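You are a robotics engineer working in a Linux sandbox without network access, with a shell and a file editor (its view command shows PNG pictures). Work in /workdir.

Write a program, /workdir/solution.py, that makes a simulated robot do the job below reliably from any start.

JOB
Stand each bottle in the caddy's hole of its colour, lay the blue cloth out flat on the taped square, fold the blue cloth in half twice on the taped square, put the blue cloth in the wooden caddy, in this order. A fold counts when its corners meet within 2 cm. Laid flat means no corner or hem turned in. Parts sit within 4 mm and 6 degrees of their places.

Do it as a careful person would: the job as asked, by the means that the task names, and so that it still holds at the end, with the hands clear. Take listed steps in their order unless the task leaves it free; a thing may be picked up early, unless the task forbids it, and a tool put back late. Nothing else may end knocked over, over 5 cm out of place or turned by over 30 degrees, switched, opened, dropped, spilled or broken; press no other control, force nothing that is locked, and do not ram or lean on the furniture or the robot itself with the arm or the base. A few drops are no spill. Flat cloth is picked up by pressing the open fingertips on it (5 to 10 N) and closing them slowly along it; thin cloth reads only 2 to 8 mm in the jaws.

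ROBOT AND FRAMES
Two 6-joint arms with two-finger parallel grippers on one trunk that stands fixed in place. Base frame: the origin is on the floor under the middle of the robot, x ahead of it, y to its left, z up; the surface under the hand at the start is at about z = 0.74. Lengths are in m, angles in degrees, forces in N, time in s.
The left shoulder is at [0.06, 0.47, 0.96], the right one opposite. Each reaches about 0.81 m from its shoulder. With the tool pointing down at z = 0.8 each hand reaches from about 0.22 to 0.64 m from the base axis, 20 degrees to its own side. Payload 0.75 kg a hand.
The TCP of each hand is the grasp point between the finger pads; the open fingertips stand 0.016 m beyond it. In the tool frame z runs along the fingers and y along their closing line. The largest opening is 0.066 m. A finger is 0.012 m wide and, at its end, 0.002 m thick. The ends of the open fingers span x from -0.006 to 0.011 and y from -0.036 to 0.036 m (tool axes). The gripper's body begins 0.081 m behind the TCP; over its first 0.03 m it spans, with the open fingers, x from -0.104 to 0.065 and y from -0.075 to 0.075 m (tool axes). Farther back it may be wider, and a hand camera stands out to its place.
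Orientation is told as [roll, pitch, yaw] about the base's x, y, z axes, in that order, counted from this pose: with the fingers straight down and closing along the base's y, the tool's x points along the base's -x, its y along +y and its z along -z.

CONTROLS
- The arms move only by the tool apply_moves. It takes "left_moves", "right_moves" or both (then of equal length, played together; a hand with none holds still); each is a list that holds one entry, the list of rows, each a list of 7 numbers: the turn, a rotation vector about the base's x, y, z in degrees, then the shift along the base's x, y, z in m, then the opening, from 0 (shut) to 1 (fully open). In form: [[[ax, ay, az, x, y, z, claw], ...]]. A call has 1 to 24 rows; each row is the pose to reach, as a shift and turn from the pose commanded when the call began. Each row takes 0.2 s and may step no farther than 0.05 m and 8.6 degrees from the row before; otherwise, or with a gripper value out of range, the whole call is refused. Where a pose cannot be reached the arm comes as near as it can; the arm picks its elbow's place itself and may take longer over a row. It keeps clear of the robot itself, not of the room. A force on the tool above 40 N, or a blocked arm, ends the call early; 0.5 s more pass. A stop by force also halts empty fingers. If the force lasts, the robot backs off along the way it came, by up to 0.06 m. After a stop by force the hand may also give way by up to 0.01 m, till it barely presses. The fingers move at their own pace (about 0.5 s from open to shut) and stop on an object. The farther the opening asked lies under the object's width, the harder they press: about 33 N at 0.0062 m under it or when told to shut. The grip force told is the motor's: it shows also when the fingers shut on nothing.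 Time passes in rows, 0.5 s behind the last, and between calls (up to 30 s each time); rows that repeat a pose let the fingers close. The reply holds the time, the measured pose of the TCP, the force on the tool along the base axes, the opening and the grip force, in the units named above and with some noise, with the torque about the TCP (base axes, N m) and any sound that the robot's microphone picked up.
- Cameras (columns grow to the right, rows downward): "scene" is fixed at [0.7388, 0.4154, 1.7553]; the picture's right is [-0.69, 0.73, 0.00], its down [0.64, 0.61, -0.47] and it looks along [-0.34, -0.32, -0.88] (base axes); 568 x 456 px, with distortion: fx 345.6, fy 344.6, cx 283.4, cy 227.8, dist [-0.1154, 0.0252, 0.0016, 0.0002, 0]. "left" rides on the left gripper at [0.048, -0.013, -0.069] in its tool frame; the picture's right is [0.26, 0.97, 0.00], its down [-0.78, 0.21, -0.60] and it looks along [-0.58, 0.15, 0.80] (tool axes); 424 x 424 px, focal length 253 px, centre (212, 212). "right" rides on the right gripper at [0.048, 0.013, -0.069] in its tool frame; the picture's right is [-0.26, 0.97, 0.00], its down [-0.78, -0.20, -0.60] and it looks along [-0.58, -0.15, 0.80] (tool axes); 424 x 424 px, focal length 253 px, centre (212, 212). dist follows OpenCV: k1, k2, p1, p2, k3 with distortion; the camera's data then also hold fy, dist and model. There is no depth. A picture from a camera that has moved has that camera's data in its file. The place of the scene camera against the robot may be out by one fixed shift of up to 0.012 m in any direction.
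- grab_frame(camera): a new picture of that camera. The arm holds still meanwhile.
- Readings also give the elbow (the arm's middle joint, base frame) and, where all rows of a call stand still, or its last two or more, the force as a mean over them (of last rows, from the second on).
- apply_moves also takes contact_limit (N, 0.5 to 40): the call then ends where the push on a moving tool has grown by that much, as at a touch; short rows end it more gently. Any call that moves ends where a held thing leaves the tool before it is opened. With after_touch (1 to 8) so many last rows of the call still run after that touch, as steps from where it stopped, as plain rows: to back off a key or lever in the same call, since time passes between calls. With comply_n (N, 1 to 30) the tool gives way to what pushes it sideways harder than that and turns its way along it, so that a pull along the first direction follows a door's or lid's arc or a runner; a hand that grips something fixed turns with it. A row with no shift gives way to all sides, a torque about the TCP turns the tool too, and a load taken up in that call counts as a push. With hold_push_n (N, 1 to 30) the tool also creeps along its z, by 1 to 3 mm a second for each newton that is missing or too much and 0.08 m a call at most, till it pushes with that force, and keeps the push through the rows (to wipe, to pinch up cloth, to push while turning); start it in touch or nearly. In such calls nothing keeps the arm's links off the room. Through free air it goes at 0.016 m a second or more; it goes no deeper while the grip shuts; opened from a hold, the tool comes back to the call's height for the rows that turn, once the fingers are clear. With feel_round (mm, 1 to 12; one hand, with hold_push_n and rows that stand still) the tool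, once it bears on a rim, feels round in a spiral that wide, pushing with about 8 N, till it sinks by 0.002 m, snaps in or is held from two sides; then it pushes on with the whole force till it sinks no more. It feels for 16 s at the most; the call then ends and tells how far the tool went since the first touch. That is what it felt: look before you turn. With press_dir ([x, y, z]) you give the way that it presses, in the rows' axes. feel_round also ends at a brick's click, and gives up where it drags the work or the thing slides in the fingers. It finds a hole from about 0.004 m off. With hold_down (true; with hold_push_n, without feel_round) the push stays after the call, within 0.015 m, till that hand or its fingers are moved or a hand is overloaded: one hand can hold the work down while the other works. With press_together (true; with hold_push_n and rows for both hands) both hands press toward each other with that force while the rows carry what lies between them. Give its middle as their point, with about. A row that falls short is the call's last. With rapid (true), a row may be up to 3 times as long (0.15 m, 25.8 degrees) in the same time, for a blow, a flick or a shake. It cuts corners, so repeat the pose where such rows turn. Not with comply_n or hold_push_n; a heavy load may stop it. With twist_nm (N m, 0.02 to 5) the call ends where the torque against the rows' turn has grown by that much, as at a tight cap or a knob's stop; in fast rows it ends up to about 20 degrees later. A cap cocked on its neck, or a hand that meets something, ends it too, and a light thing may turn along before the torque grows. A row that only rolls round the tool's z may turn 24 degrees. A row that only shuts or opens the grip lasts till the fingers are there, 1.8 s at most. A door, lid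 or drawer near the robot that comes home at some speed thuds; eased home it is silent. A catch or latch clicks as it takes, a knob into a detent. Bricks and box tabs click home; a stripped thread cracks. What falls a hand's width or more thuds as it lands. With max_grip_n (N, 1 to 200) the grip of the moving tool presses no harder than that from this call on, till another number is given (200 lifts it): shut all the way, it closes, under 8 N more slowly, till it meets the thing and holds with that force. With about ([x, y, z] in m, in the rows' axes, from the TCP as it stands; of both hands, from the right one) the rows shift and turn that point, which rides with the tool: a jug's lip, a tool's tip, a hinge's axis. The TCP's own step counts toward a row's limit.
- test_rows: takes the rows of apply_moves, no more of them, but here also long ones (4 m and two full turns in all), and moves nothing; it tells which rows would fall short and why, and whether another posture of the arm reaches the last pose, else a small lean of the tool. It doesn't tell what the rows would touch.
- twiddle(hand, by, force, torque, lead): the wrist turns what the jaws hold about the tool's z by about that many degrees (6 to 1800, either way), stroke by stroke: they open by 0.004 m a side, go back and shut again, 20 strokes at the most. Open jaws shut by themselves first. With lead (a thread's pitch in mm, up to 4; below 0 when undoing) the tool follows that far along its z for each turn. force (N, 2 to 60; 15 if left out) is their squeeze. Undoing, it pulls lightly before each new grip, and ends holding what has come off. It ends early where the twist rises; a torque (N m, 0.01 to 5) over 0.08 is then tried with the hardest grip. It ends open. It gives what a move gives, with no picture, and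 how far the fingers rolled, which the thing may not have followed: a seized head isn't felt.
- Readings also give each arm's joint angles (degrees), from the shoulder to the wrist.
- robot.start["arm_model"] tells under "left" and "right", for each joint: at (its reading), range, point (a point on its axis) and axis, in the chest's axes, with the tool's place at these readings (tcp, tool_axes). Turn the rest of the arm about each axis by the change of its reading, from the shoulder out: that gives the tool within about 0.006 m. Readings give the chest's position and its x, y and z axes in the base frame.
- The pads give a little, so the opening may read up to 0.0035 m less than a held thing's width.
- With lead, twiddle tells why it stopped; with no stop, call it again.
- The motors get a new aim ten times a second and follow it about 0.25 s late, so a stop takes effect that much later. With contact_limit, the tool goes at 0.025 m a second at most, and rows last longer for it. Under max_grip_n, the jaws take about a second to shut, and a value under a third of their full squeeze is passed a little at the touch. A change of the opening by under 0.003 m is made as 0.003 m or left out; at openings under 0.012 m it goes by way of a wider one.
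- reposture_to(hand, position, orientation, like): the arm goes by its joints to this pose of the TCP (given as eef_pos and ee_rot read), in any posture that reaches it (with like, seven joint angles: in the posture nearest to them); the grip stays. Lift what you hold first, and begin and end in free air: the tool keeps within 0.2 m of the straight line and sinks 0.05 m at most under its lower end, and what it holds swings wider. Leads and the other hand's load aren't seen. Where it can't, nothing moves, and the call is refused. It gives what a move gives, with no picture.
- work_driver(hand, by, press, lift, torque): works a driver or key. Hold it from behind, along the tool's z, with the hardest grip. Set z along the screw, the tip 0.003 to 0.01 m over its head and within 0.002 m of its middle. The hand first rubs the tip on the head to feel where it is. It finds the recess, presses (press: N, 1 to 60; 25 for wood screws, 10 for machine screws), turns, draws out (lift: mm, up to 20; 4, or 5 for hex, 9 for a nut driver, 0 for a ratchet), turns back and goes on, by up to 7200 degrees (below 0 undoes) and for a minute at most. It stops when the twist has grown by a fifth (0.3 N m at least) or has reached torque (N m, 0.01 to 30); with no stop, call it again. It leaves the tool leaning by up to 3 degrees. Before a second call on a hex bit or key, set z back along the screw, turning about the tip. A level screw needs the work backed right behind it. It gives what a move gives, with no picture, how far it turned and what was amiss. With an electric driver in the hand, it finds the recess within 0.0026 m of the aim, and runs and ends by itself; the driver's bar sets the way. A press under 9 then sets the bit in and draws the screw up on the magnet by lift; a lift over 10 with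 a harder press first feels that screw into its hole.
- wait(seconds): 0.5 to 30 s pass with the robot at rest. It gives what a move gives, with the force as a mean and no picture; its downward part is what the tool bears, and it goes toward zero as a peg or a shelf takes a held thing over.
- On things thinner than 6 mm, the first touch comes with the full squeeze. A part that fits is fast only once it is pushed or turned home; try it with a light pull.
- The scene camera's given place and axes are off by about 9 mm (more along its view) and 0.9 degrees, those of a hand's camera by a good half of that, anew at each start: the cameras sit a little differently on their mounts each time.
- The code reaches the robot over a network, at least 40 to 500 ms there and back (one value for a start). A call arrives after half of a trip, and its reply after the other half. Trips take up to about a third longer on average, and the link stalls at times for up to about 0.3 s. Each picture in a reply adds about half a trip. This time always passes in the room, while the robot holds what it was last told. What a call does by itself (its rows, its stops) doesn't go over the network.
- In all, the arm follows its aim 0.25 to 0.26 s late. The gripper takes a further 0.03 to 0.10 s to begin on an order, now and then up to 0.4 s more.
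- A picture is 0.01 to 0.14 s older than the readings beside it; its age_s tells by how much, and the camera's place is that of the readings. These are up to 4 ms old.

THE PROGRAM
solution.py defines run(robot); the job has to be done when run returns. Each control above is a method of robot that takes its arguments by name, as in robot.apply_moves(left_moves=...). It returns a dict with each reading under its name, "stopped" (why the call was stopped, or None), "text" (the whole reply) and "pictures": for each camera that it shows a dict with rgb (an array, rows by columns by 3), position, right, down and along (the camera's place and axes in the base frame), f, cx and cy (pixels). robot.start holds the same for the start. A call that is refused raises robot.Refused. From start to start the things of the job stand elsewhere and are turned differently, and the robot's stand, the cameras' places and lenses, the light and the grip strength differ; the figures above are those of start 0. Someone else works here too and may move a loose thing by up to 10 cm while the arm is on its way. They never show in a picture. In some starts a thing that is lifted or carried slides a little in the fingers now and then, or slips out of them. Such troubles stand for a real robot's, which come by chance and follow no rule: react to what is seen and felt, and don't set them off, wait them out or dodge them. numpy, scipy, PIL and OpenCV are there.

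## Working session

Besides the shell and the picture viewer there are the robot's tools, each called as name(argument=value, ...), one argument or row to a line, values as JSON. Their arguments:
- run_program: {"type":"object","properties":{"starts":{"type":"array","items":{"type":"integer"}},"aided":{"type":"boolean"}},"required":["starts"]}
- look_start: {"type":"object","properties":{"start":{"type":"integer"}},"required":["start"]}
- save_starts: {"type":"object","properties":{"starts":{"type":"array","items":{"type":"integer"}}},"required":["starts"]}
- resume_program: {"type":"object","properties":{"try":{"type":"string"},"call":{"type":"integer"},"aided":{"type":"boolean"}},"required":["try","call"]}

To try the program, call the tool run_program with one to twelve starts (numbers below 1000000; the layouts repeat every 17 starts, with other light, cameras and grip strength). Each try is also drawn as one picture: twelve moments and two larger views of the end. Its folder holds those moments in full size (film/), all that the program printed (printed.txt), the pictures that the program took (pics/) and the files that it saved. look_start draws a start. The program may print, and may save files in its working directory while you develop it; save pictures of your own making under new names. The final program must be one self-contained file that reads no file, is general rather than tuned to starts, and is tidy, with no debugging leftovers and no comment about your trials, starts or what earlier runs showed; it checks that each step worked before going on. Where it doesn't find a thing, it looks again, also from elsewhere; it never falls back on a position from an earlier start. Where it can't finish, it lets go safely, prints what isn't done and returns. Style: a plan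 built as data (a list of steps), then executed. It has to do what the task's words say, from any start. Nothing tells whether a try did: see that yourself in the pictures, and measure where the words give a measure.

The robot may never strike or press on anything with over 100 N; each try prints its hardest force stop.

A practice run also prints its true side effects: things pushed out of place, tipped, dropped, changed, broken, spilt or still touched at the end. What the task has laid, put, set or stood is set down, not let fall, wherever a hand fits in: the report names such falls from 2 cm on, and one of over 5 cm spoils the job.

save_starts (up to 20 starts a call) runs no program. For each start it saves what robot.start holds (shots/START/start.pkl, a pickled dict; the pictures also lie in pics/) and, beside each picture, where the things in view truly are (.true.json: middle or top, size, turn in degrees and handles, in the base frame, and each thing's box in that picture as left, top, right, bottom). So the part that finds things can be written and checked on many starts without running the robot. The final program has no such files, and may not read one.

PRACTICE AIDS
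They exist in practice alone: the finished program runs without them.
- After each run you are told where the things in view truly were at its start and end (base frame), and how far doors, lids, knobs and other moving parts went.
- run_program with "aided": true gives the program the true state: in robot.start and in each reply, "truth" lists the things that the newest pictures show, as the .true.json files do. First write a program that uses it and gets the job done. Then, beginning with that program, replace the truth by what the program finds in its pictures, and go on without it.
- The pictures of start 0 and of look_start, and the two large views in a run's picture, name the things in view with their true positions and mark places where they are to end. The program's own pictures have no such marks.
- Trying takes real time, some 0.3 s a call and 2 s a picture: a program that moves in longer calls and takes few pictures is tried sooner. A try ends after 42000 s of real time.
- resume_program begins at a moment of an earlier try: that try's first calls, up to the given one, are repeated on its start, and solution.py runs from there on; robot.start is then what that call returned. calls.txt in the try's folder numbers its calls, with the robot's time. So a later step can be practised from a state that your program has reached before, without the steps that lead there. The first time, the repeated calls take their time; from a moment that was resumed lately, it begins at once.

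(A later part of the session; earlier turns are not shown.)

```bash
cd /workdir/dev && cat t50.py; python3 t59.py 033 | cut -c1-200
```

```text
"""spread statistics of a run"""
import sys,re,glob,ast,numpy as np
run=sys.argv[1]
for f in sorted(glob.glob(f'/workdir/runs/{run}_start*/out.txt')):
    L=open(f).read().split('\n'); print('==',f.split('/')[-2], re.findall(r"'tip_bite': [0-9.]+|'fold': '.'",L[0]))
    cur=''
    for l in L:
        t=l.split('] ',1)[-1].strip()
        if t.startswith('SPREAD'): m=t.split(); cur=f'S{m[1]} b{float(m[3])*1000:.0f} s{m[5]}'
        elif t.startswith('OPEN UP'): cur='O'
        elif t.startswith('FETCH'): cur='F'
        elif t.startswith('FOLD 1'): cur='F1'
        elif t.startswith('FOLD 2'): cur='F2 '+t.split()[-1]
        elif t.startswith('STOW'): cur='STOW'
        elif t.startswith('shut'): cur+=' '+t.split()[1][0]+t.split()[5]
        elif t.startswith('TRAIL'): cur+=' T'+t.split()[1]
        elif t.startswith('MISHAP') and cur: cur+=' !'+('left' if 'left the tool' in t else 'miss' if 'caught' in t else t[-30:])
        elif t.startswith('SURVEY') or t.startswith('END'):
            C=np.array(ast.literal_eval(re.search(r'\[\[.*?\]\]',t).group(0)))
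            D=np.linalg.norm(C[:,None]-C,axis=2)[np.triu_indices(4,1)].round().astype(int)
            if t.startswith('END'): print('  ',cur,'-> END',D); cur=''; continue
            op=float(t.split()[2]); tail=t.split('area')[1].replace(' ','')
            o=np.argsort(np.arctan2(*(C[:,:2]-C[:,:2].mean(0)).T[::-1]))
            print('  ',l.split()[0],cur,'->',op,*([tail[4:],'z',C[o,2]] if op>0.85 else [tail[4:],np.sort(D)[:2]] if cur.startswith('F1') else [tail[4:],D] if cur.startswith(('F2','STOW')) else [])); cur=''
033:52 [240 ['2.6', '2.9'] ['24.8', '23.2'] mishap
033:52 [257 ['2.3', '10.0'] ['21.0', '21.2'] mishap
033:52 [275 ['3.0', '2.1'] ['24.9', '21.4'] half [14, 17] x [-12 -18   6  23] y [-10 -12  12   9] z [ 1  2  1 13] => 46/47 [[142,155],8,[6,30,25,20]]
033:52 [561 ['2.6', '4.3'] ['23.8', '20.9'] mishap
033:52 [578 ['2.6', '5.5'] ['17.0', '16.0'] mishap
033:52 [594 ['2.4', '0.0'] ['18.2', '18.0'] mishap
033:52 [611 ['3.5', '4.5'] ['20.9', '21.6'] half [13, 30] x [  8 -20   4   8] y [ 22   2 -35  12] z [ 1  1 17 10] => 57/59 [[157,144],0,[29,30,7,21]]
033:53 [282 ['5.0', '3.7'] ['17.1', '16.5'] half [5, 3] x [13 -4 -6 -2] y [11 -3 -6 -2] z [1 1 2 5] => 25/25 [[134,146],3,[12,9,13,13]]
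033:53 [478 ['11.8', '10.2'] ['18.1', '17.0'] half [8, 5] x [ 17 -26 -23  33] y [ 39 -39 -34  35] z [2 1 2 3] => 94/94 [172,155],5,[36,24,5,45]]
033:54 [242 ['11.3', '0.5'] ['22.5', '19.3'] half [9, 9] x [ -22   98 -124   46] y [-34  22 -81  93] z [ 6  1 -3  2] => 244/244 [[148,246],-49,[22,87,41,5]]
033:55 [221 ['6.0', '2.0'] ['15.4', '17.8'] half [3, 3] x [ 4 -1 -1 -2] y [ 1 -5  5 -1] z [1 2 3 5] => 10/10 [[143,132],5,[8,16,8,5]]
033:55 [480 ['0.0', '0.0'] ['18.4', '14.1'] mishap
033:55 [497 ['3.8', '2.3'] ['21.7', '23.0'] half [5, 20] x [ 36 -12 -15  -8] y [17 -4 -3 -9] z [ 1  1  2 17] => 54/54 [[133,149],0,[7,15,21,20]]
033:56 [306 ['3.9', '1.8'] ['17.2', '18.2'] half [10, 1] x [ 30  19 -16 -33] y [  7  18   0 -26] z [1 1 1 1] => 71/71 [[143,121],29,[34,18,5,38]]
033:56 [416 ['3.9', '4.8'] ['16.6', '15.3'] half [5, 19] x [ 4  1 -5  0] y [ 4  4 -2 -8] z [ 1  2  6 24] => 12/26 [[143,133],4,[5,9,10,9]]
033:56 [675 ['3.2', '3.6'] ['20.2', '18.8'] mishap
033:57 [211 ['2.3', '2.0'] ['20.3', '20.4'] mishap
033:57 [228 ['3.1', '2.0'] ['21.8', '21.0'] mishap
033:57 [242 ['3.9', '2.3'] ['17.6', '17.3'] half [19, 13] x [22 -7 -8 -7] y [ 27  -9 -18   1] z [1 1 2 1] => 54/54 [[134,159],0,[13,13,16,24]]
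033:57 [366 ['2.3', '0.0'] ['22.9', '20.8'] mishap
033:57 [383 ['12.9', '4.3'] ['21.2', '20.0'] half [20, 39] x [ 24 -22 -17  14] y [ 29 -32 -34  36] z [3 1 2 1] => 76/76 [[167,145],3,[30,23,7,34]]
033:57 [550 ['3.5', '6.6'] ['19.5', '22.3'] half [8, 8] x [-65   2  59   3] y [  4 -48  11  33] z [-664 -668 -739 -719] => 124/145 alse
033:58 [276 ['2.0', '3.8'] ['20.9', '20.0'] mishap
033:58 [293 ['2.6', '11.0'] ['22.9', '23.1'] mishap
033:58 [309 ['4.1', '11.3'] ['17.0', '17.6'] half [13, 15] x [ 74 -15  -4 -56] y [-42   0  26  16] z [-732 -693 -684 -693] => 141/147 alse
033:59 [229 ['2.2', '3.6'] ['20.1', '17.3'] mishap
033:59 [246 ['2.2', '2.8'] ['24.6', '22.0'] mishap
033:59 [265 ['2.4', '2.8'] ['18.7', '19.4'] half [27, 10] x [ 41  -5 -39   2] y [ 33  15 -65  17] z [1 1 2 6] => 126/126 [[195,151],25,[18,39,33,58]]
033:59 [379 ['11.6', '4.8'] ['24.9', '25.0'] half [7, 20] x [-1 -3 -3  8] y [  4   0   4 -10] z [ 1  1  8 21] => 17/26 [[143,128],-2,[5,7,7,6]]
033:59 [553 ['2.4', '10.0'] ['17.5', '20.0'] mishap
033:59 [570 ['2.2', '2.4'] ['20.0', '22.0'] mishap
033:59 [587 ['2.4', '2.8'] ['17.4', '15.9'] half [32, 18] x [ 60 -56 -13  10] y [ 17 -68  19  33] z [ 1  1  8 12] => 143/143 [[167,163],2,[30,20,12,48]]
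033:60 [240 ['2.7', '1.6'] ['21.5', '19.0'] mishap
033:60 [254 ['2.7', '5.9'] ['18.2', '6.3'] mishap
033:60 [273 ['2.4', '8.9'] ['21.7', '19.1'] half [3, 5] x [ 28 -28 -30  32] y [ 44 -43 -42  42] z [1 1 2 3] => 104/104 [182,156],2,[38,31,6,58]]
033:60 [372 ['2.4', '2.2'] ['18.0', '17.3'] mishap
033:60 [386 [] [] mishap
033:60 [400 ['2.4', '0.0'] ['23.9', '21.6'] mishap
033:60 [414 ['4.6', '4.3'] ['19.6', '14.8'] half [5, 27] x [-2  0 10 -7] y [22 -4 -8 -8] z [1 1 1 3] => 32/32 [[123,165],43,[11,33,4,22]]
033:60 [585 ['2.2', '1.6'] ['21.6', '26.8'] mishap
033:60 [601 ['1.9', '1.9'] ['20.7', '22.5'] mishap
033:60 [616 ['2.2', '2.7'] ['19.2', '14.3'] half [19, 4] x [ 12 -20  -6  14] y [ 26 -73  14  34] z [ 1 12  1  1] => 112/113 [176,165],4,[36,50,9,34]]
033:61 [322 ['3.7', '3.9'] ['23.3', '23.8'] half [20, 3] x [17 -7 -5 -4] y [-9  2  4  3] z [2 1 2 6] => 26/26 [[140,130],2,[6,11,7,7]]
033:62 [519 ['2.1', '2.1'] ['19.1', '18.4'] mishap
033:62 [534 ['3.9', '3.4'] ['20.8', '15.9'] half [28, 5] x [  3 -13   4   5] y [ -7 -32  20  19] z [1 5 1 3] => 54/54 [[149,137],-1,[17,11,14,15]]
033:62 [702 ['2.6', '1.6'] ['20.3', '17.1'] mishap
033:62 [715 ['2.1', '2.6'] ['24.6', '23.0'] mishap
033:63 [248 ['2.7', '1.6'] ['19.1', '17.6'] mishap
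033:63 [265 ['3.5', '1.6'] ['16.6', '16.2'] half [20, 22] x [  4 -23   5  15] y [  8   3 -17   7] z [ 7  1 14  6] => 38/38 [[150,138],0,[13,25,12,9]]
```

```bash
cd /workdir; ls dev; wc -l dev/m*.py
```

```text
build.py
cam.py
devlog.py
dl.py
e1.py
e10.py
e11.py
e12.py
e13.py
e14.py
e2.py
e5.py
e6.py
e7.py
e8.py
e9.py
ed.py
kin.py
lib0.py
m1_core.py
m2_see_bottles.py
m3_see_cloth.py
m4_bottles.py
m5_cloth.py
m6_plan.py
mock.py
o.sh
old
q.sh
r1.py
r10.py
r1a.py
r2.py
r3.py
r4.py
r5.py
r6.py
r7.py
rq.py
sheet.py
t1.py
t10.py
t11.py
t12.py
t13.py
t14.py
t15.py
t16.py
t17.py
t18.py
t19.py
t2.py
t20.py
t21.py
t22.py
t23.py
t24.py
t25.py
t26.py
t27.py
t28.py
t29.py
t3.py
t30.py
t31.py
t32.py
t33.py
t34.py
t35.py
t36.py
t4.py
t40.py
t41.py
t42.py
t43.py
t44.py
t45.py
t5.py
t50.py
t51.py
t52.py
t53.py
t54.py
t55.py
t56.py
t57.py
t58.py
t59.py
t6.py
t60.py
t61.py
t62.py
t63.py
t64.py
t65.py
t66.py
t67.py
t68.py
t7.py
t8.py
t9.py
x0.py
   720 dev/m1_core.py
   329 dev/m2_see_bottles.py
   123 dev/m3_see_cloth.py
   273 dev/m4_bottles.py
   565 dev/m5_cloth.py
    67 dev/m6_plan.py
    77 dev/mock.py
  2154 total
```

```bash
cd /workdir/dev; cat m5_cloth.py
```

```text
# ---------------------------------------------------------------- handling the cloth

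HOVER, HANG = 0.09, 0.37
PRESS, FIRM_PRESS, CLOTH_GRIP, LAYER = 7.0, 15.0, 16.0, 0.002
LEANS = (0, 8, 16, 24, 32, -8, -16)
# A hem is taken this near its corners, or else farther along it.
NEAR_CORNER, OFF_CORNER = 0.016, 0.035
# A ridge is pinched up that far from the cloth's edge and that wide; the later ones are tried after a miss.
RIDGES = ((0.02, 0.039), (0.028, 0.046), (0.013, 0.039), (0.02, 0.054))
# The first fold is laid down turned by so much, so that both arms reach the second.
FOLD_HEADING = -22.0
# Where the left hand goes to look for the cloth, and the right hand likewise: place and heading.
SEARCH = (((-0.05, 0.3), 0), ((-0.05, 0.12), -30), ((-0.08, 0.5), 40))


def overlooking(hand):
    return to([-0.08, SIDE[hand] * 0.21, TABLE + 0.35], tool(-SIDE[hand] * 90, 10), 1.0)


def tilted(R, way, degrees):
    """The axes R with the wrist swung toward the heading way."""
    return exp_rot(np.radians(degrees) * np.r_[along(way + 90), 0]) @ R


class Pinch:
    """Where and how a hand presses its open fingertips down, inset from a place on the cloth's edge."""

    def __init__(self, arm, edge, outward, inset, opening, yaw, lean, layers):
        self.arm, self.hand, self.edge, self.outward, self.inset = arm, arm.name, edge, outward, inset
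        self.opening, self.yaw, self.lean, self.layers = opening, yaw, lean, layers
        self.R, self.vertex, self.berth = tool(yaw, lean), None, 0.0
        # How hard it presses, how far the hand follows the outer finger, and how thick the catch must read.
        self.force, self.sweep, self.least = PRESS, 0.0, 0.0004

    @property
    def place(self):
        return self.edge - self.inset * self.outward

    @cached_property
    def shape(self):
        return hand_shape(at(self.place), self.R, self.opening)

    @property
    def awkwardness(self):
        return abs(self.lean) / 20 + max(0.0, abs(wrap(self.yaw - self.arm.facing(self.place))) - 100) / 40


class EdgePinch(Pinch):
    """One fingertip on the table beside the cloth's edge, the other bite inside it. sense: which finger is outside."""

    def __init__(self, arm, edge, outward, bite, sense, lean, layers=1, vertex=None, margin=0.02):
        opening = min(JAW, bite + margin)
        super().__init__(arm, edge, outward, bite - opening / 2, opening, heading(outward) - 90 * sense, lean, layers)
        self.R, self.bite, self.sense, self.vertex = tilted(self.R, heading(outward), 1 + layers), bite, sense, vertex


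class RidgePinch(Pinch):
    """Both fingertips on the cloth, on either side of a line that is to become a fold."""

    def __init__(self, arm, edge, outward, ridge, yaw, lean, layers):
        super().__init__(arm, edge, outward, *ridge, yaw, lean, layers)
        self.berth, self.force = 0.02, PRESS if layers == 1 else FIRM_PRESS


def easiest(pinches):
    if not pinches:
        raise Trouble("the cloth is out of reach")
    return min(pinches, key=lambda pinch: pinch.awkwardness)


class Carry:
    """The hands that hold the cloth, moved as one. way: the heading across the held edge or ridge."""

    def __init__(self, arms, way, stretch=0.0):
        self.middle, self.way = np.mean([arm.aim[0][:2] for arm in arms], 0), way
        self.holds = {}
        for arm in arms:
            offset = np.r_[arm.aim[0][:2] - self.middle, 0]
            self.holds[arm.name] = offset + stretch / 2 * unit(offset), arm.aim[1]

    def leg(self, middle, height, way, tilt=0.0, step=0.025):
        turn = exp_rot(np.radians(way - self.way) * UP)
        return leg(step, **{hand: to(at(middle, height) + turn @ offset, tilted(turn @ R, way, tilt))
                            for hand, (offset, R) in self.holds.items()})

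    def hoist(self, height, goal, way, tilt=0.0):
        """The legs that lift the cloth till it hangs free, and swing it round to a place."""
        shares = np.linspace(0, 1, 5)
        return [self.leg(self.middle, 0.5 * height, self.way),
                *(self.leg(self.middle + s * (goal - self.middle), height, self.way + s * (way - self.way), s * tilt) for s in shares),
                leg(rows=2, **{hand: to() for hand in self.holds})]


class Cloth:
    """Both hands' work on the cloth."""

    def __init__(self, rig, bottles):
        self.rig, self.bottles, self.arms = rig, bottles, rig.arms
        self.chance = np.random.default_rng(0)
        self.chance = np.random.default_rng(START)  #dev
        self.seen, self.seen_at, self.flat_sides = None, None, CLOTH
        # In a row: pinches that caught nothing, spreads, and spreads that came out nearly flat.
        self.misses, self.spreads, self.near_misses = 0, 0, 0

    @property
    def leniency(self):
        """How much more than at first a result may be off, once the work has gone on for long."""
        return 0.006 * max(0.0, self.rig.time / 1000 - 1.8)

    # Looking.

    def outline(self):
        """The cloth on and around the square, seen anew if a hand has moved since."""
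        if self.seen_at != self.rig.moves:
            self.move(leg(**{hand: overlooking(hand) for hand in HANDS}), leg(rows=2, left=to(), right=to()))
            self.seen, self.seen_at = Outline([self.rig.look(hand) for hand in HANDS]), self.rig.moves
            report_cloth(self.seen)  #dev
        return self.seen

    def find(self):
        """The cloth wherever it lies."""
        heap = Outline([self.rig.look("scene")], (0.05, 0.0), 0.65)
        for place, yaw in SEARCH:
            if heap.area > HEAP_AREA:
                break
            self.move(leg(**{h: to(at(np.array(place) * [1, SIDE[h]], 0.35), tool(SIDE[h] * yaw), 1.0) for h in HANDS}),
                      leg(left=to(), right=to()))
            heap = max((Outline([self.rig.look(h)], (0.05, 0.0), 0.65) for h in HANDS), key=lambda found: found.area)
        if heap.area < HEAP_AREA:
            raise Trouble("the blue cloth is not to be seen")
        return heap

    def aim_anew(self, pinch):
        """Corrects a pinch by a look from close above."""
        near = Outline([self.rig.look(pinch.hand)], pinch.place, 0.16)
        SPY.log[-1]["tag"] = "hover"  #dev
        if pinch.vertex is not None:
            shifts = [v.place - pinch.vertex.place for v in near.vertices if v.outward @ pinch.vertex.outward > 0.8]
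            shift = min(shifts, key=np.linalg.norm, default=np.ones(2))
            if np.linalg.norm(shift) < 0.018:
                pinch.edge = pinch.edge + shift
                say("   vertex shift", pinch.hand, np.round(shift * 1000, 1))  #dev
                return
        steps = np.arange(0.025, -0.025, -0.001)
        inside = [step for step in steps if near.found and near.depth(pinch.edge + step * pinch.outward) > 0]
        say("   edge shift", pinch.hand, np.round(inside[:1], 3))  #dev
        if not inside or inside[0] == steps[0]:
            raise Trouble("the cloth's edge is not where it was")
        pinch.edge = pinch.edge + inside[0] * pinch.outward

    # Pinching.

    def feasible(self, pinches):
        """Those of the pinches that the arm can make clear of the caddy and its bottles."""
        return [pinch for pinch in pinches if pinch.place[0] > TABLE_EDGE + 0.02 and self.is_clear(pinch.shape)
                and all(pinch.arm.reaches(at(pinch.place, height), pinch.R) for height in (0, 0.04))]

    def pinches(self, hand, edge, outward, bite, senses=(1, -1), **more):
        return self.feasible(EdgePinch(self.arms[hand], edge, outward, bite, sense, lean, **more)
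                             for sense, lean in product(senses, LEANS))

    def is_clear(self, shape):
        caddy, low = self.bottles.caddy, shape[shape[:, 2] < TABLE + RIM + 0.008, :2]
        return self.bottles.clearance(shape) > 0.012 and not (caddy.covers(low, 0.008) & ~caddy.in_tray(low, -0.008)).any()

    def holds(self, hand):
        return self.arms[hand].claw < 0.01 and self.arms[hand].opening > 0.0004

    def check_holds(self, hands):
        if not all(self.holds(hand) for hand in hands):
            raise Trouble("the cloth is not in the fingers")

    def approach(self, *pinches):
        """Goes over the places to pinch and looks at them again."""
        self.move(leg(**{p.hand: to(at(p.place + p.berth * p.outward, HOVER), p.R, 1.0) for p in pinches}),
                  leg(**{p.hand: to() for p in pinches}))
        for pinch in pinches:
            self.aim_anew(pinch)

    def move(self, *legs, free=True, **options):
        """Plays the legs with cloth in the fingers, and goes on where the robot takes its settling for a loss."""
        paths = self.rig.route(legs)
        for _ in range(4):
            try:
                return self.rig.follow(paths, free, **options)
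            except Stopped as stop:
                if "left the tool" not in str(stop):
                    raise
            gaps = sum(cdist([self.arms[hand].aim[0]], [waypoint[0] for waypoint in path])[0] for hand, path in paths.items())
            paths = {hand: path[-1 - gaps[::-1].argmin():] for hand, path in paths.items()}
        raise Trouble("the cloth keeps slipping")

    def take(self, *pinches):
        """Presses the open fingertips down, shuts them slowly and lifts a little."""
        hands = [pinch.hand for pinch in pinches]

        def goals(height=0.0, shut=0.0, push=None):
            floors = {p: p.layers * LAYER / 2 + CADDY_FLOOR * self.bottles.caddy.in_tray(p.place) for p in pinches}
            return {p.hand: to(at(p.place - p.sweep * shut * p.opening / 2 * p.outward, floors[p] + height), p.R,
                               (1 - shut) * p.opening / JAW, push[p.hand] if push else 0.0) for p in pinches}

        self.misses += 1
        self.move(leg(0.03, **goals(0.02)), leg(0.01, **goals(0.007)))
        self.rig.settle(hands, 0.0015)
        self.move(leg(**goals()), free=False)
        push = self.rig.press({p.hand: p.force for p in pinches})
        start = {p.hand: (p.arm.pose()[0], p.arm.force[2]) for p in pinches}  #dev
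        self.move(leg(rows=5, **goals(0.0, 1 - 0.013 / min(p.opening for p in pinches), push)), free=False, max_grip_n=200)
        light = {p.hand: push[p.hand] * PRESS / p.force for p in pinches}
        for share in (1.0, 0.5, 0.0):
            shut = goals(0.0, 1.0, {hand: share * light[hand] for hand in hands})
            self.move(leg(**shut), leg(rows=2, **shut), free=False, max_grip_n=CLOTH_GRIP)
            if all(p.arm.opening < 0.003 + p.layers * LAYER for p in pinches):
                break
            say("   reshut", [p.arm.opening for p in pinches])  #dev
        for p in pinches:  #dev
            say("   shut", p.hand, "lean", p.lean, "op", round(p.arm.opening * 1000, 1), "grip", p.arm.grip, "off", np.round((start[p.hand][0] - at(p.place)) * 1000, 1), "slid", np.round((p.arm.pose()[0] - start[p.hand][0])[:2] * 1000, 1), "F", start[p.hand][1], p.arm.force[2])  #dev
        if not all(p.arm.opening > p.least for p in pinches):
            self.move(leg(rows=5, **goals(push=light)), leg(**goals(push=light)), leg(0.015, **goals(0.03)), free=False)
            raise Trouble("the fingers have not caught the cloth")
        self.move(leg(0.012, rows=2, **{h: to(at(self.arms[h].pose()[0], 0.026), claw=0.0) for h in hands}))
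        for pinch in pinches:  #dev
            TUNE["pics"] and (self.rig.look(pinch.hand, "up"), report_hold(pinch))  #dev
        self.check_holds(hands)
        self.misses = 0

    def let_go(self, hands):
        """Opens the fingers a little and draws them off the cloth, the way they point."""
        def drawn(back, rise, more):
            return {h: to(self.arms[h].aim[0] - back * self.arms[h].pose()[1][:, 2] + rise * UP,
                          claw=(self.arms[h].opening + more) / JAW) for h in hands}

        say("   set", cloth_mm(), spread_of(), "tilt", [np.round(np.degrees(np.arcsin(self.arms[h].pose()[1][:2, 2]))).tolist() for h in hands])  #dev
        self.move(leg(rows=2, **drawn(0, 0.002, 0.012)), leg(**{h: to() for h in hands}), leg(0.012, **drawn(0.035, 0.002, 0.012)),
                  leg(0.03, **drawn(0.05, 0.06, 0.028)), free=False)

    def heap_on_square(self, hand):
        """Carries the cloth that hangs from one hand to the square, and draws it out there."""
        mirror = [1, SIDE[hand]]
        self.move(leg(0.03, **{hand: to(at(self.arms[hand].aim[0], 0.3))}), leg(**{OTHER[hand]: resting(OTHER[hand])}),
                  leg(**{hand: to(at(np.array([-0.1, -0.05]) * mirror, 0.27), tool(-45 * SIDE[hand]))}),
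                  leg(0.035, **{hand: to(at(np.array([0.03, 0.05]) * mirror, 0.05))}),
                  leg(0.03, **{hand: to(at(np.array([0.07, 0.08]) * mirror, 0.02))}))
        self.let_go([hand])

    def set_free(self):
        """Lays down what the hands still hold, and lifts them off."""
        holding = [hand for hand in HANDS if self.holds(hand)]
        places = {hand: self.arms[hand].aim[0] for hand in HANDS}
        empty = {h: to(at(places[h], max(0.14, places[h][2] - TABLE)), claw=1.0) for h in HANDS if h not in holding}
        if empty:
            self.move(leg(rows=2, **{h: to(claw=max(self.arms[h].claw, 0.5)) for h in empty}), leg(0.03, **empty))
        if len(holding) == 1 and (places[holding[0]][2] > TABLE + 0.1 or (np.abs(places[holding[0]][:2]) > SQUARE_HALF).any()):
            self.heap_on_square(holding[0])
        elif holding:
            middle = np.mean([places[h][:2] for h in holding], 0)
            shift = np.clip(middle, -0.08, 0.08) - middle
            self.move(leg(0.03, **{h: to(places[h] + np.r_[shift / 2, 0]) for h in holding}),
                      leg(0.03, **{h: to(at(places[h][:2] + shift, 0.015)) for h in holding}), free=False)
            self.let_go(holding)

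    def draw_in(self, carry, length, y, glide, tilt):
        """Lets the hanging cloth down beyond the table's edge and draws it in; the edge smooths its lower corners."""
        self.check_holds(HANDS)
        stations = ((-0.03, length - 0.005), (-0.012, length - 0.04), (0.2 * length, 0.45 * length),
                    (0.45 * length, 0.27 * length), (length - 0.008, glide))
        return [carry.leg([TABLE_EDGE + x, y], height, 0, tilt, 0.008 + length / 14) for x, height in stations]

    # Bringing it to the square.

    def middle_pinch(self, heap, whim):
        """A pinch with both fingertips on the cloth, as near its middle as may be. whim: a shift and a turn off that."""
        spots = [spot for spot in grid(heap.centre, 0.16, 0.02) if heap.depth(spot) > 0.012]
        for spot in sorted(spots, key=lambda spot: dist(spot, heap.centre + whim[:2])):
            arm = self.arms[HANDS[int(spot[1] < 0)]]
            for turn in (0, -45, 45):
                yaw = arm.facing(spot) + whim[2] + turn
                options = self.feasible(Pinch(arm, spot, along(yaw + 90), 0.0, JAW, yaw, lean, 3) for lean in LEANS)
                if options:
                    return easiest(options)
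< truncated lines 281-327 >
...                 for hand in HANDS for cost, pinch in self.tip_pinches(hand, vertex)]
        return min(options, key=lambda option: option[0], default=(0, None))[1]

    def second_hold(self, holder, outline):
        """Where the free hand takes the trailing cloth, and how long the trail is."""
        p, R = holder.pose()
        length = np.linalg.norm(outline.points - p[:2], axis=1).max() if outline.found else 0.0
        options = []
        for vertex in outline.vertices:
            span, flaw = dist(vertex.place, p[:2]), min(vertex.unlike_corner, 4.0) / 2
            dislike = flaw + 60 * (length - span)
            if length > 0.29:
                dislike = min(dislike + 1.5, 2 * flaw + 60 * max(0.0, span - 0.265) + 100 * max(0.0, 0.21 - span))
            if dislike < 6:
                options += [(dislike + cost / 3, pinch) for cost, pinch in self.tip_pinches(OTHER[holder.name], vertex)
                            if cdist(pinch.shape, hand_shape(p, R)).min() > 0.035]
        if not options:
            raise Trouble("the trailing cloth shows no tip to take")
        return min(options, key=lambda option: option[0])[1], length

    def open_up(self, held):
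        """Passes the cloth from hand to hand by its lowest tip till both hold it far apart, and lays it out."""
        say("OPEN UP", held.hand, np.round(held.edge, 3), round(held.vertex.unlike_corner, 1))  #dev
        self.move(leg(**{OTHER[held.hand]: resting(OTHER[held.hand])}))
        self.approach(held)
        self.take(held)
        for passes in range(4):
            second, length = self.second_hold(held.arm, self.trail(held.hand))
            report_hold(held); say("TRAIL", round(length, 3), (np.round(second.edge, 3), round(dist(second.edge, held.arm.pose()[0][:2]), 3), round(second.vertex.angle), round(second.vertex.unlike_corner, 1)))  #dev
            self.approach(second)
            self.take(second)
            if length > 0.24 or passes == 3:
                break
            self.let_go([held.hand])
            held = second
        carry = self.hang_taut(dict.fromkeys(HANDS, tool(0)), 0.36)
        self.move(*self.draw_in(carry, 0.25, 0.0, 0.04, 0), carry.leg([0.11, 0], 0.03, 0), free=False)
        self.let_go(HANDS)

    def hang_taut(self, axes, widest):
        """Lets the cloth hang between both hands beyond the table's edge, and draws them apart till it is taut."""
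        arms = self.arms
        left, right = (arms[h].pose()[0][:2] for h in HANDS)
        width, turn, goal = dist(left, right) - 0.01, wrap(heading(left - right) - 90), np.array([TABLE_EDGE - 0.025, 0.0])

        def pair(middle, height, share=1.0):
            goals = {}
            for h in HANDS:
                p = at(middle + SIDE[h] * width / 2 * along(90 + (1 - share) * turn), height)
                spin = arms[h].yaw_of(at(goal), axes[h]) - arms[h].yaw_of(*arms[h].aim)
                goals[h] = to(p, between((*arms[h].aim, 0, 0), (p, axes[h], 0, 0), [share], spin)[0][1])
            return goals

        self.move(leg(0.03, **pair((left + right) / 2, 0.14, 0.0)), leg(**pair((left + right) / 4 + 0.3 * goal, 0.24, 0.5)),
                  leg(**pair(0.6 * goal, 0.3)), leg(**pair(goal, 0.29)))
        while width < widest:
            self.check_holds(HANDS)
            width += 0.012
            self.move(leg(rows=2, **pair(goal, 0.29)), free=False)
            reached = dist(*(arms[h].pose()[0] for h in HANDS))
            say("   stretch", round(width, 3), round(reached, 3), [arms[h].force.tolist() for h in HANDS], [arms[h].opening for h in HANDS])  #dev
            if reached < width - 0.009:
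                return Carry(arms.values(), 0, reached - 0.001 - width)
        return Carry(arms.values(), 0)

    def hem_pinches(self, left, right, outward, bite, inset):
        """The best two pinches for the hem between two corners, with how little they are liked; or None."""
        options = []
        for hand, corner, other in (("left", left, right), ("right", right, left)):
            inward = unit(other.place - corner.place)
            sense = 1 if wrap(heading(outward) - heading(inward)) > 0 else -1
            options.append(self.pinches(hand, corner.place + inset * inward, outward, bite, [sense], vertex=corner if inset == NEAR_CORNER else None))
        pairs = [(sum(abs(pinch.lean - 16) / 30 for pinch in pair), pair) for pair in product(*options)
                 if cdist(pair[0].shape, pair[1].shape).min() > 0.045]
        return min(pairs, key=lambda option: option[0], default=None)

    def best_hem(self, outline):
        """The two pinches for the likeliest hem that the hands can take, and how far from its ends they are; or None."""
        options, bite = [], self.chance.choice((0.023, 0.028))
        inset = self.chance.choice((NEAR_CORNER, OFF_CORNER)) if outline.area > 0.6 * CLOTH.prod() else NEAR_CORNER
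        for doubt, first, second in sorted(outline.hems(), key=lambda hem: hem[0])[:6]:
            outward = along(heading(second.place - first.place) - 90)
            best = self.hem_pinches(*sorted((first, second), key=lambda vertex: -vertex.place[1]), outward, bite, inset)
            say("  hem", round(doubt, 1), np.round(first.place, 3), np.round(second.place, 3), best and (round(best[0], 1), [p.lean for p in best[1]]))  #dev
            if best:
                options.append((doubt + best[0] / 2 + (1 + self.spreads) * self.chance.random(), (best[1], inset)))
        return min(options, key=lambda option: option[0], default=(0, None))[1]

    def spread(self, pair, inset):
        """Takes the cloth by the ends of one hem and lays it out."""
        pair[0].force = pair[1].force = self.chance.choice(TUNE["hem_forces"])  #dev
        say("SPREAD", round(inset * 1000), "bite", pair[0].bite, "sense", pair[0].sense, "force", pair[0].force, [np.round(p.edge, 3) for p in pair])  #dev
        self.approach(*pair)
        self.take(*pair)
        carry = self.hang_taut({p.hand: tool(-90 * SIDE[p.hand], max(p.lean, 8)) for p in pair}, 0.277 - 2 * inset)
        depth = np.clip(CLOTH.sum() - dist(*(arm.pose()[0] for arm in self.arms.values())) - 2 * inset, *CLOTH)
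        end = depth - CLOTH.mean() / 2 - pair[0].bite - 0.005
        self.move(*self.draw_in(carry, 0.25, 0.0, 0.045, 25), carry.leg([end - 0.008, 0], 0.045, 0, 25, 0.02),
                  carry.leg([end, 0], 0.035, 0, 25, 0.012), free=False)
        self.let_go(HANDS)

    def is_flat(self):
        outline, slack = self.outline(), 0.007 + 0.001 * min(self.near_misses, 3) + self.leniency / 3
        slack += TUNE["loose"] / 4  #dev
        flat = outline.found and outline.is_spread(slack) and outline.gaps.max() < 0.005 + slack and outline.is_on_square()
        if flat:
            self.flat_sides = outline.sides
        return flat

    def flatten(self):
        """Does the next thing toward a cloth that lies flat on the square."""
        outline = self.outline()
        if outline.area < HEAP_AREA or np.abs(outline.centre).max() > SQUARE_HALF.min():
            return self.fetch()
        self.near_misses += outline.is_spread(0.015)
        hem = (self.spreads < 4 or outline.is_spread(0.015)) and outline.area > 0.42 * CLOTH.prod() and self.best_hem(outline)
        self.spreads = self.spreads + 1 if hem else 0
        if hem:
            return self.spread(*hem)
        held = self.first_hold(outline)
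        return self.open_up(held) if held else self.fetch()

    # Folding: the line of the fold is pinched up and lifted, so that the two halves hang together.

    def first_fold_place(self):
        """Where the middle of the halved cloth is to lie: on the square, and within the right arm's reach."""
        place, arm = np.array([-0.055, -0.022]), self.arms["right"]
        beyond = arm.overreach(at(place + 0.044 * along(FOLD_HEADING)), tool(FOLD_HEADING, -8)) + 0.004
        return place - np.clip(beyond, 0.0, 0.03) * along(arm.facing(place))

    def fold_once(self):
        say("FOLD 1", "Q")  #dev
        outline, ridge = self.outline(), RIDGES[self.misses % len(RIDGES)]
        near_right, far_right, far_left, near_left = outline.box
        left, right = (near_left + far_left) / 2, (near_right + far_right) / 2
        across = unit(left - right)
        pair = (RidgePinch(self.arms["left"], left, across, ridge, heading(-across), 16, 1),
                RidgePinch(self.arms["right"], right, -across, ridge, heading(across), 16, 1))
        self.approach(*pair)
        self.take(*pair)
        self.spreads = self.near_misses = 0
        carry, length = Carry(self.arms.values(), heading(across) - 90, 0.004), (outline.sides[0] - ridge[1]) / 2
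        on = np.array([TABLE_EDGE + length, -0.025])
        end = self.first_fold_place() + (outline.sides[0] / 4 - ridge[1] / 2 + 0.004) * along(FOLD_HEADING)
        self.move(*carry.hoist(0.14, np.array([TABLE_EDGE - 0.033, on[1]]), 0, 25))
        self.move(*self.draw_in(carry, length, on[1], 0.02, 25),
                  *(carry.leg(on + s * (end - on), 0.02, s * FOLD_HEADING, 25, 0.018) for s in (0.3, 0.6, 0.94)),
                  carry.leg(end, 0.008, FOLD_HEADING, 25, 0.008), free=False)
        self.let_go(HANDS)

    def is_folded(self, outline, parts, slack):
        """Whether the outline is that of the flat cloth divided into parts; layers that do not meet make it larger."""
        if not outline.found:
            return False
        slack += self.leniency
        slack += TUNE["loose"]  #dev
        excess = np.sort(outline.sides) - np.sort(self.flat_sides / parts)
        say("   excess", parts, np.round(excess * 1000, 1), "fill", round(outline.area / outline.sides.prod(), 3), "gaps", np.round(outline.gaps * 1000))  #dev
        return excess.sum() < slack and np.abs(excess).max() < slack + 0.004 and outline.area > 0.85 * outline.sides.prod()

    def is_halved(self):
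        outline = self.outline()
        return self.is_folded(outline, [2, 1], 0.009) and (np.abs(outline.centre) < SQUARE_HALF - 0.06).all()

    def fold_twice(self):
        """The left hand pinches the two hems, the right hand the first fold; they lean apart so as not to touch."""
        outline, ridge = self.outline(), RIDGES[self.misses % len(RIDGES)]
        middles = (outline.box + np.roll(outline.box, 1, 0)) / 2
        ends = middles[::2] if dist(*middles[::2]) < dist(*middles[1::2]) else middles[1::2]
        hems, fold = sorted(ends, key=lambda end: end @ [1, -1])
        way = unit(fold - hems)
        # The half that ends on top is drawn out a little in laying it down.
        shift = 0.004 * along(heading(way) - 90)
        trial = {k: self.chance.choice(TUNE[k]) for k in ("shift", "lean", "force", "ridge")}  #dev
        shift, ridge = shift * trial["shift"], RIDGES[(self.misses + trial["ridge"]) % len(RIDGES)]  #dev
        for lean in (-8, -2, 4, 10):
            lean = max(lean, trial["lean"])  #dev
            pair = (RidgePinch(self.arms["left"], hems + shift, -way, ridge, heading(way), 30 + lean, 2),
                    RidgePinch(self.arms["right"], fold + shift, way, ridge, heading(way), lean, 2))
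            if pair[1].arm.reaches(at(pair[1].place), pair[1].R):
                break
        # Two layers in the fingers read about twice as thick as one.
        pair[0].least = (0.0039, 0.0039, 0.0033, 0.0033, 0.0004)[min(self.misses, 4)]
        pair[0].least = (0.0033, 0.0033, 0.0004)[min(self.misses, 2)] if TUNE["loose"] else pair[0].least  #dev
        pair[0].force = pair[1].force = trial["force"]  #dev
        say("FOLD 2", np.round(hems, 3), np.round(fold, 3), round(heading(way)), "lean", lean, "ridge", ridge, "shift", trial["shift"], "force", trial["force"])  #dev
        self.approach(*pair)
        self.take(*pair)
        length, carry = (outline.sides.max() - ridge[1]) / 2, Carry(self.arms.values(), heading(-way) - 90, 0.004)
        self.move(*carry.hoist(length + 0.03, np.array([TABLE_EDGE - 0.033, 0.0]), 0, 25))
        self.move(*self.draw_in(carry, length, 0.0, 0.022, 25), carry.leg([-0.006, 0], 0.022, 0, 25, 0.018),
                  carry.leg([0, 0], 0.011, 0, 25, 0.008), free=False)
        self.let_go(HANDS)

    def is_quartered(self):
        return self.is_folded(self.outline(), [2, 2], 0.007)

    # Putting it away.

    def stow(self):
        """Takes the folded cloth by its last fold and draws it over the caddy's rim into the tray."""
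        say("STOW")  #dev
        near_right, far_right, far_left, near_left = self.outline().box
        edge, outward = (far_left + far_right) / 2, unit(far_right - near_right)
        TUNE["pics"] and close_up(self, near_left, "corner")  #dev
        self.move(leg(left=resting("left")))
        self.bottles.find_caddy_again()
        caddy = self.bottles.caddy
        pinch = easiest(self.pinches("right", edge, outward, 0.034, [-1], layers=4, margin=0.01))
        pinch.sweep = 1.0
        self.approach(pinch)
        self.take(pinch)
        length, way = dist(far_right, near_right) - pinch.bite, caddy.yaw - 90
        carry = Carry([pinch.arm], heading(outward))

        def station(advance, height, tilt, step=0.016):
            return carry.leg(caddy.tray + advance * along(way), height, way, tilt, step)

        # The bend that takes the cloth, trailing on the table, to the front of the tray.
        ends = np.array([carry.middle, carry.middle + 0.07 * outward, caddy.tray - 0.33 * along(way), caddy.tray - 0.2 * along(way)])
        bend = [carry.leg(np.array([(1 - s) ** 3, 3 * s * (1 - s) ** 2, 3 * s * s * (1 - s), s ** 3]) @ ends, 0.028,
                          carry.way + (way - carry.way) * s ** 1.5, min(25, 80 * s), 0.016) for s in np.linspace(0.1, 1, 10)]
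        self.move(*bend, station(-0.15, RIM + 0.033, 25))
        TUNE["pics"] and (self.rig.look("right", "hangr"), say("   hang", cloth_mm(), spread_of()))  #dev
        self.check_holds(["right"])
        self.move(station(-0.09, RIM + 0.033, 25), station(-0.03, 0.042, 25), station(length / 2 - 0.016, 0.03, 25),
                  station(length / 2 - 0.008, CADDY_FLOOR + 0.01, 25, 0.008), free=False)
        self.let_go(["right"])

    def is_stowed(self):
        """Whether the cloth lies in the tray, and is still folded as it was."""
        if self.seen_at == self.rig.moves and self.outline().area > HEAP_AREA and self.outline().is_on_square():
            return False
        caddy = self.bottles.caddy
        views = [self.bottles.look_from(caddy.tray - 0.06 * along(yaw), 0.26, yaw) for yaw in (caddy.yaw - 90, caddy.yaw + 90)]
        outline = Outline(views, caddy.tray, 0.2, CADDY_FLOOR + LAYER)
        SPY.log[-1]["tag"], SPY.log[-2]["tag"] = "end", "end2"; say("END", cloth_mm(), spread_of(), outline.found and (np.round(outline.sides, 3), np.round(outline.gaps, 3)))  #dev
        TUNE["pics"] and outline.found and close_up(self, outline.box[2], "corner2")  #dev
        return self.is_folded(outline, [2, 2], 0.012) and caddy.in_tray(outline.points, 0.004).all()
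```

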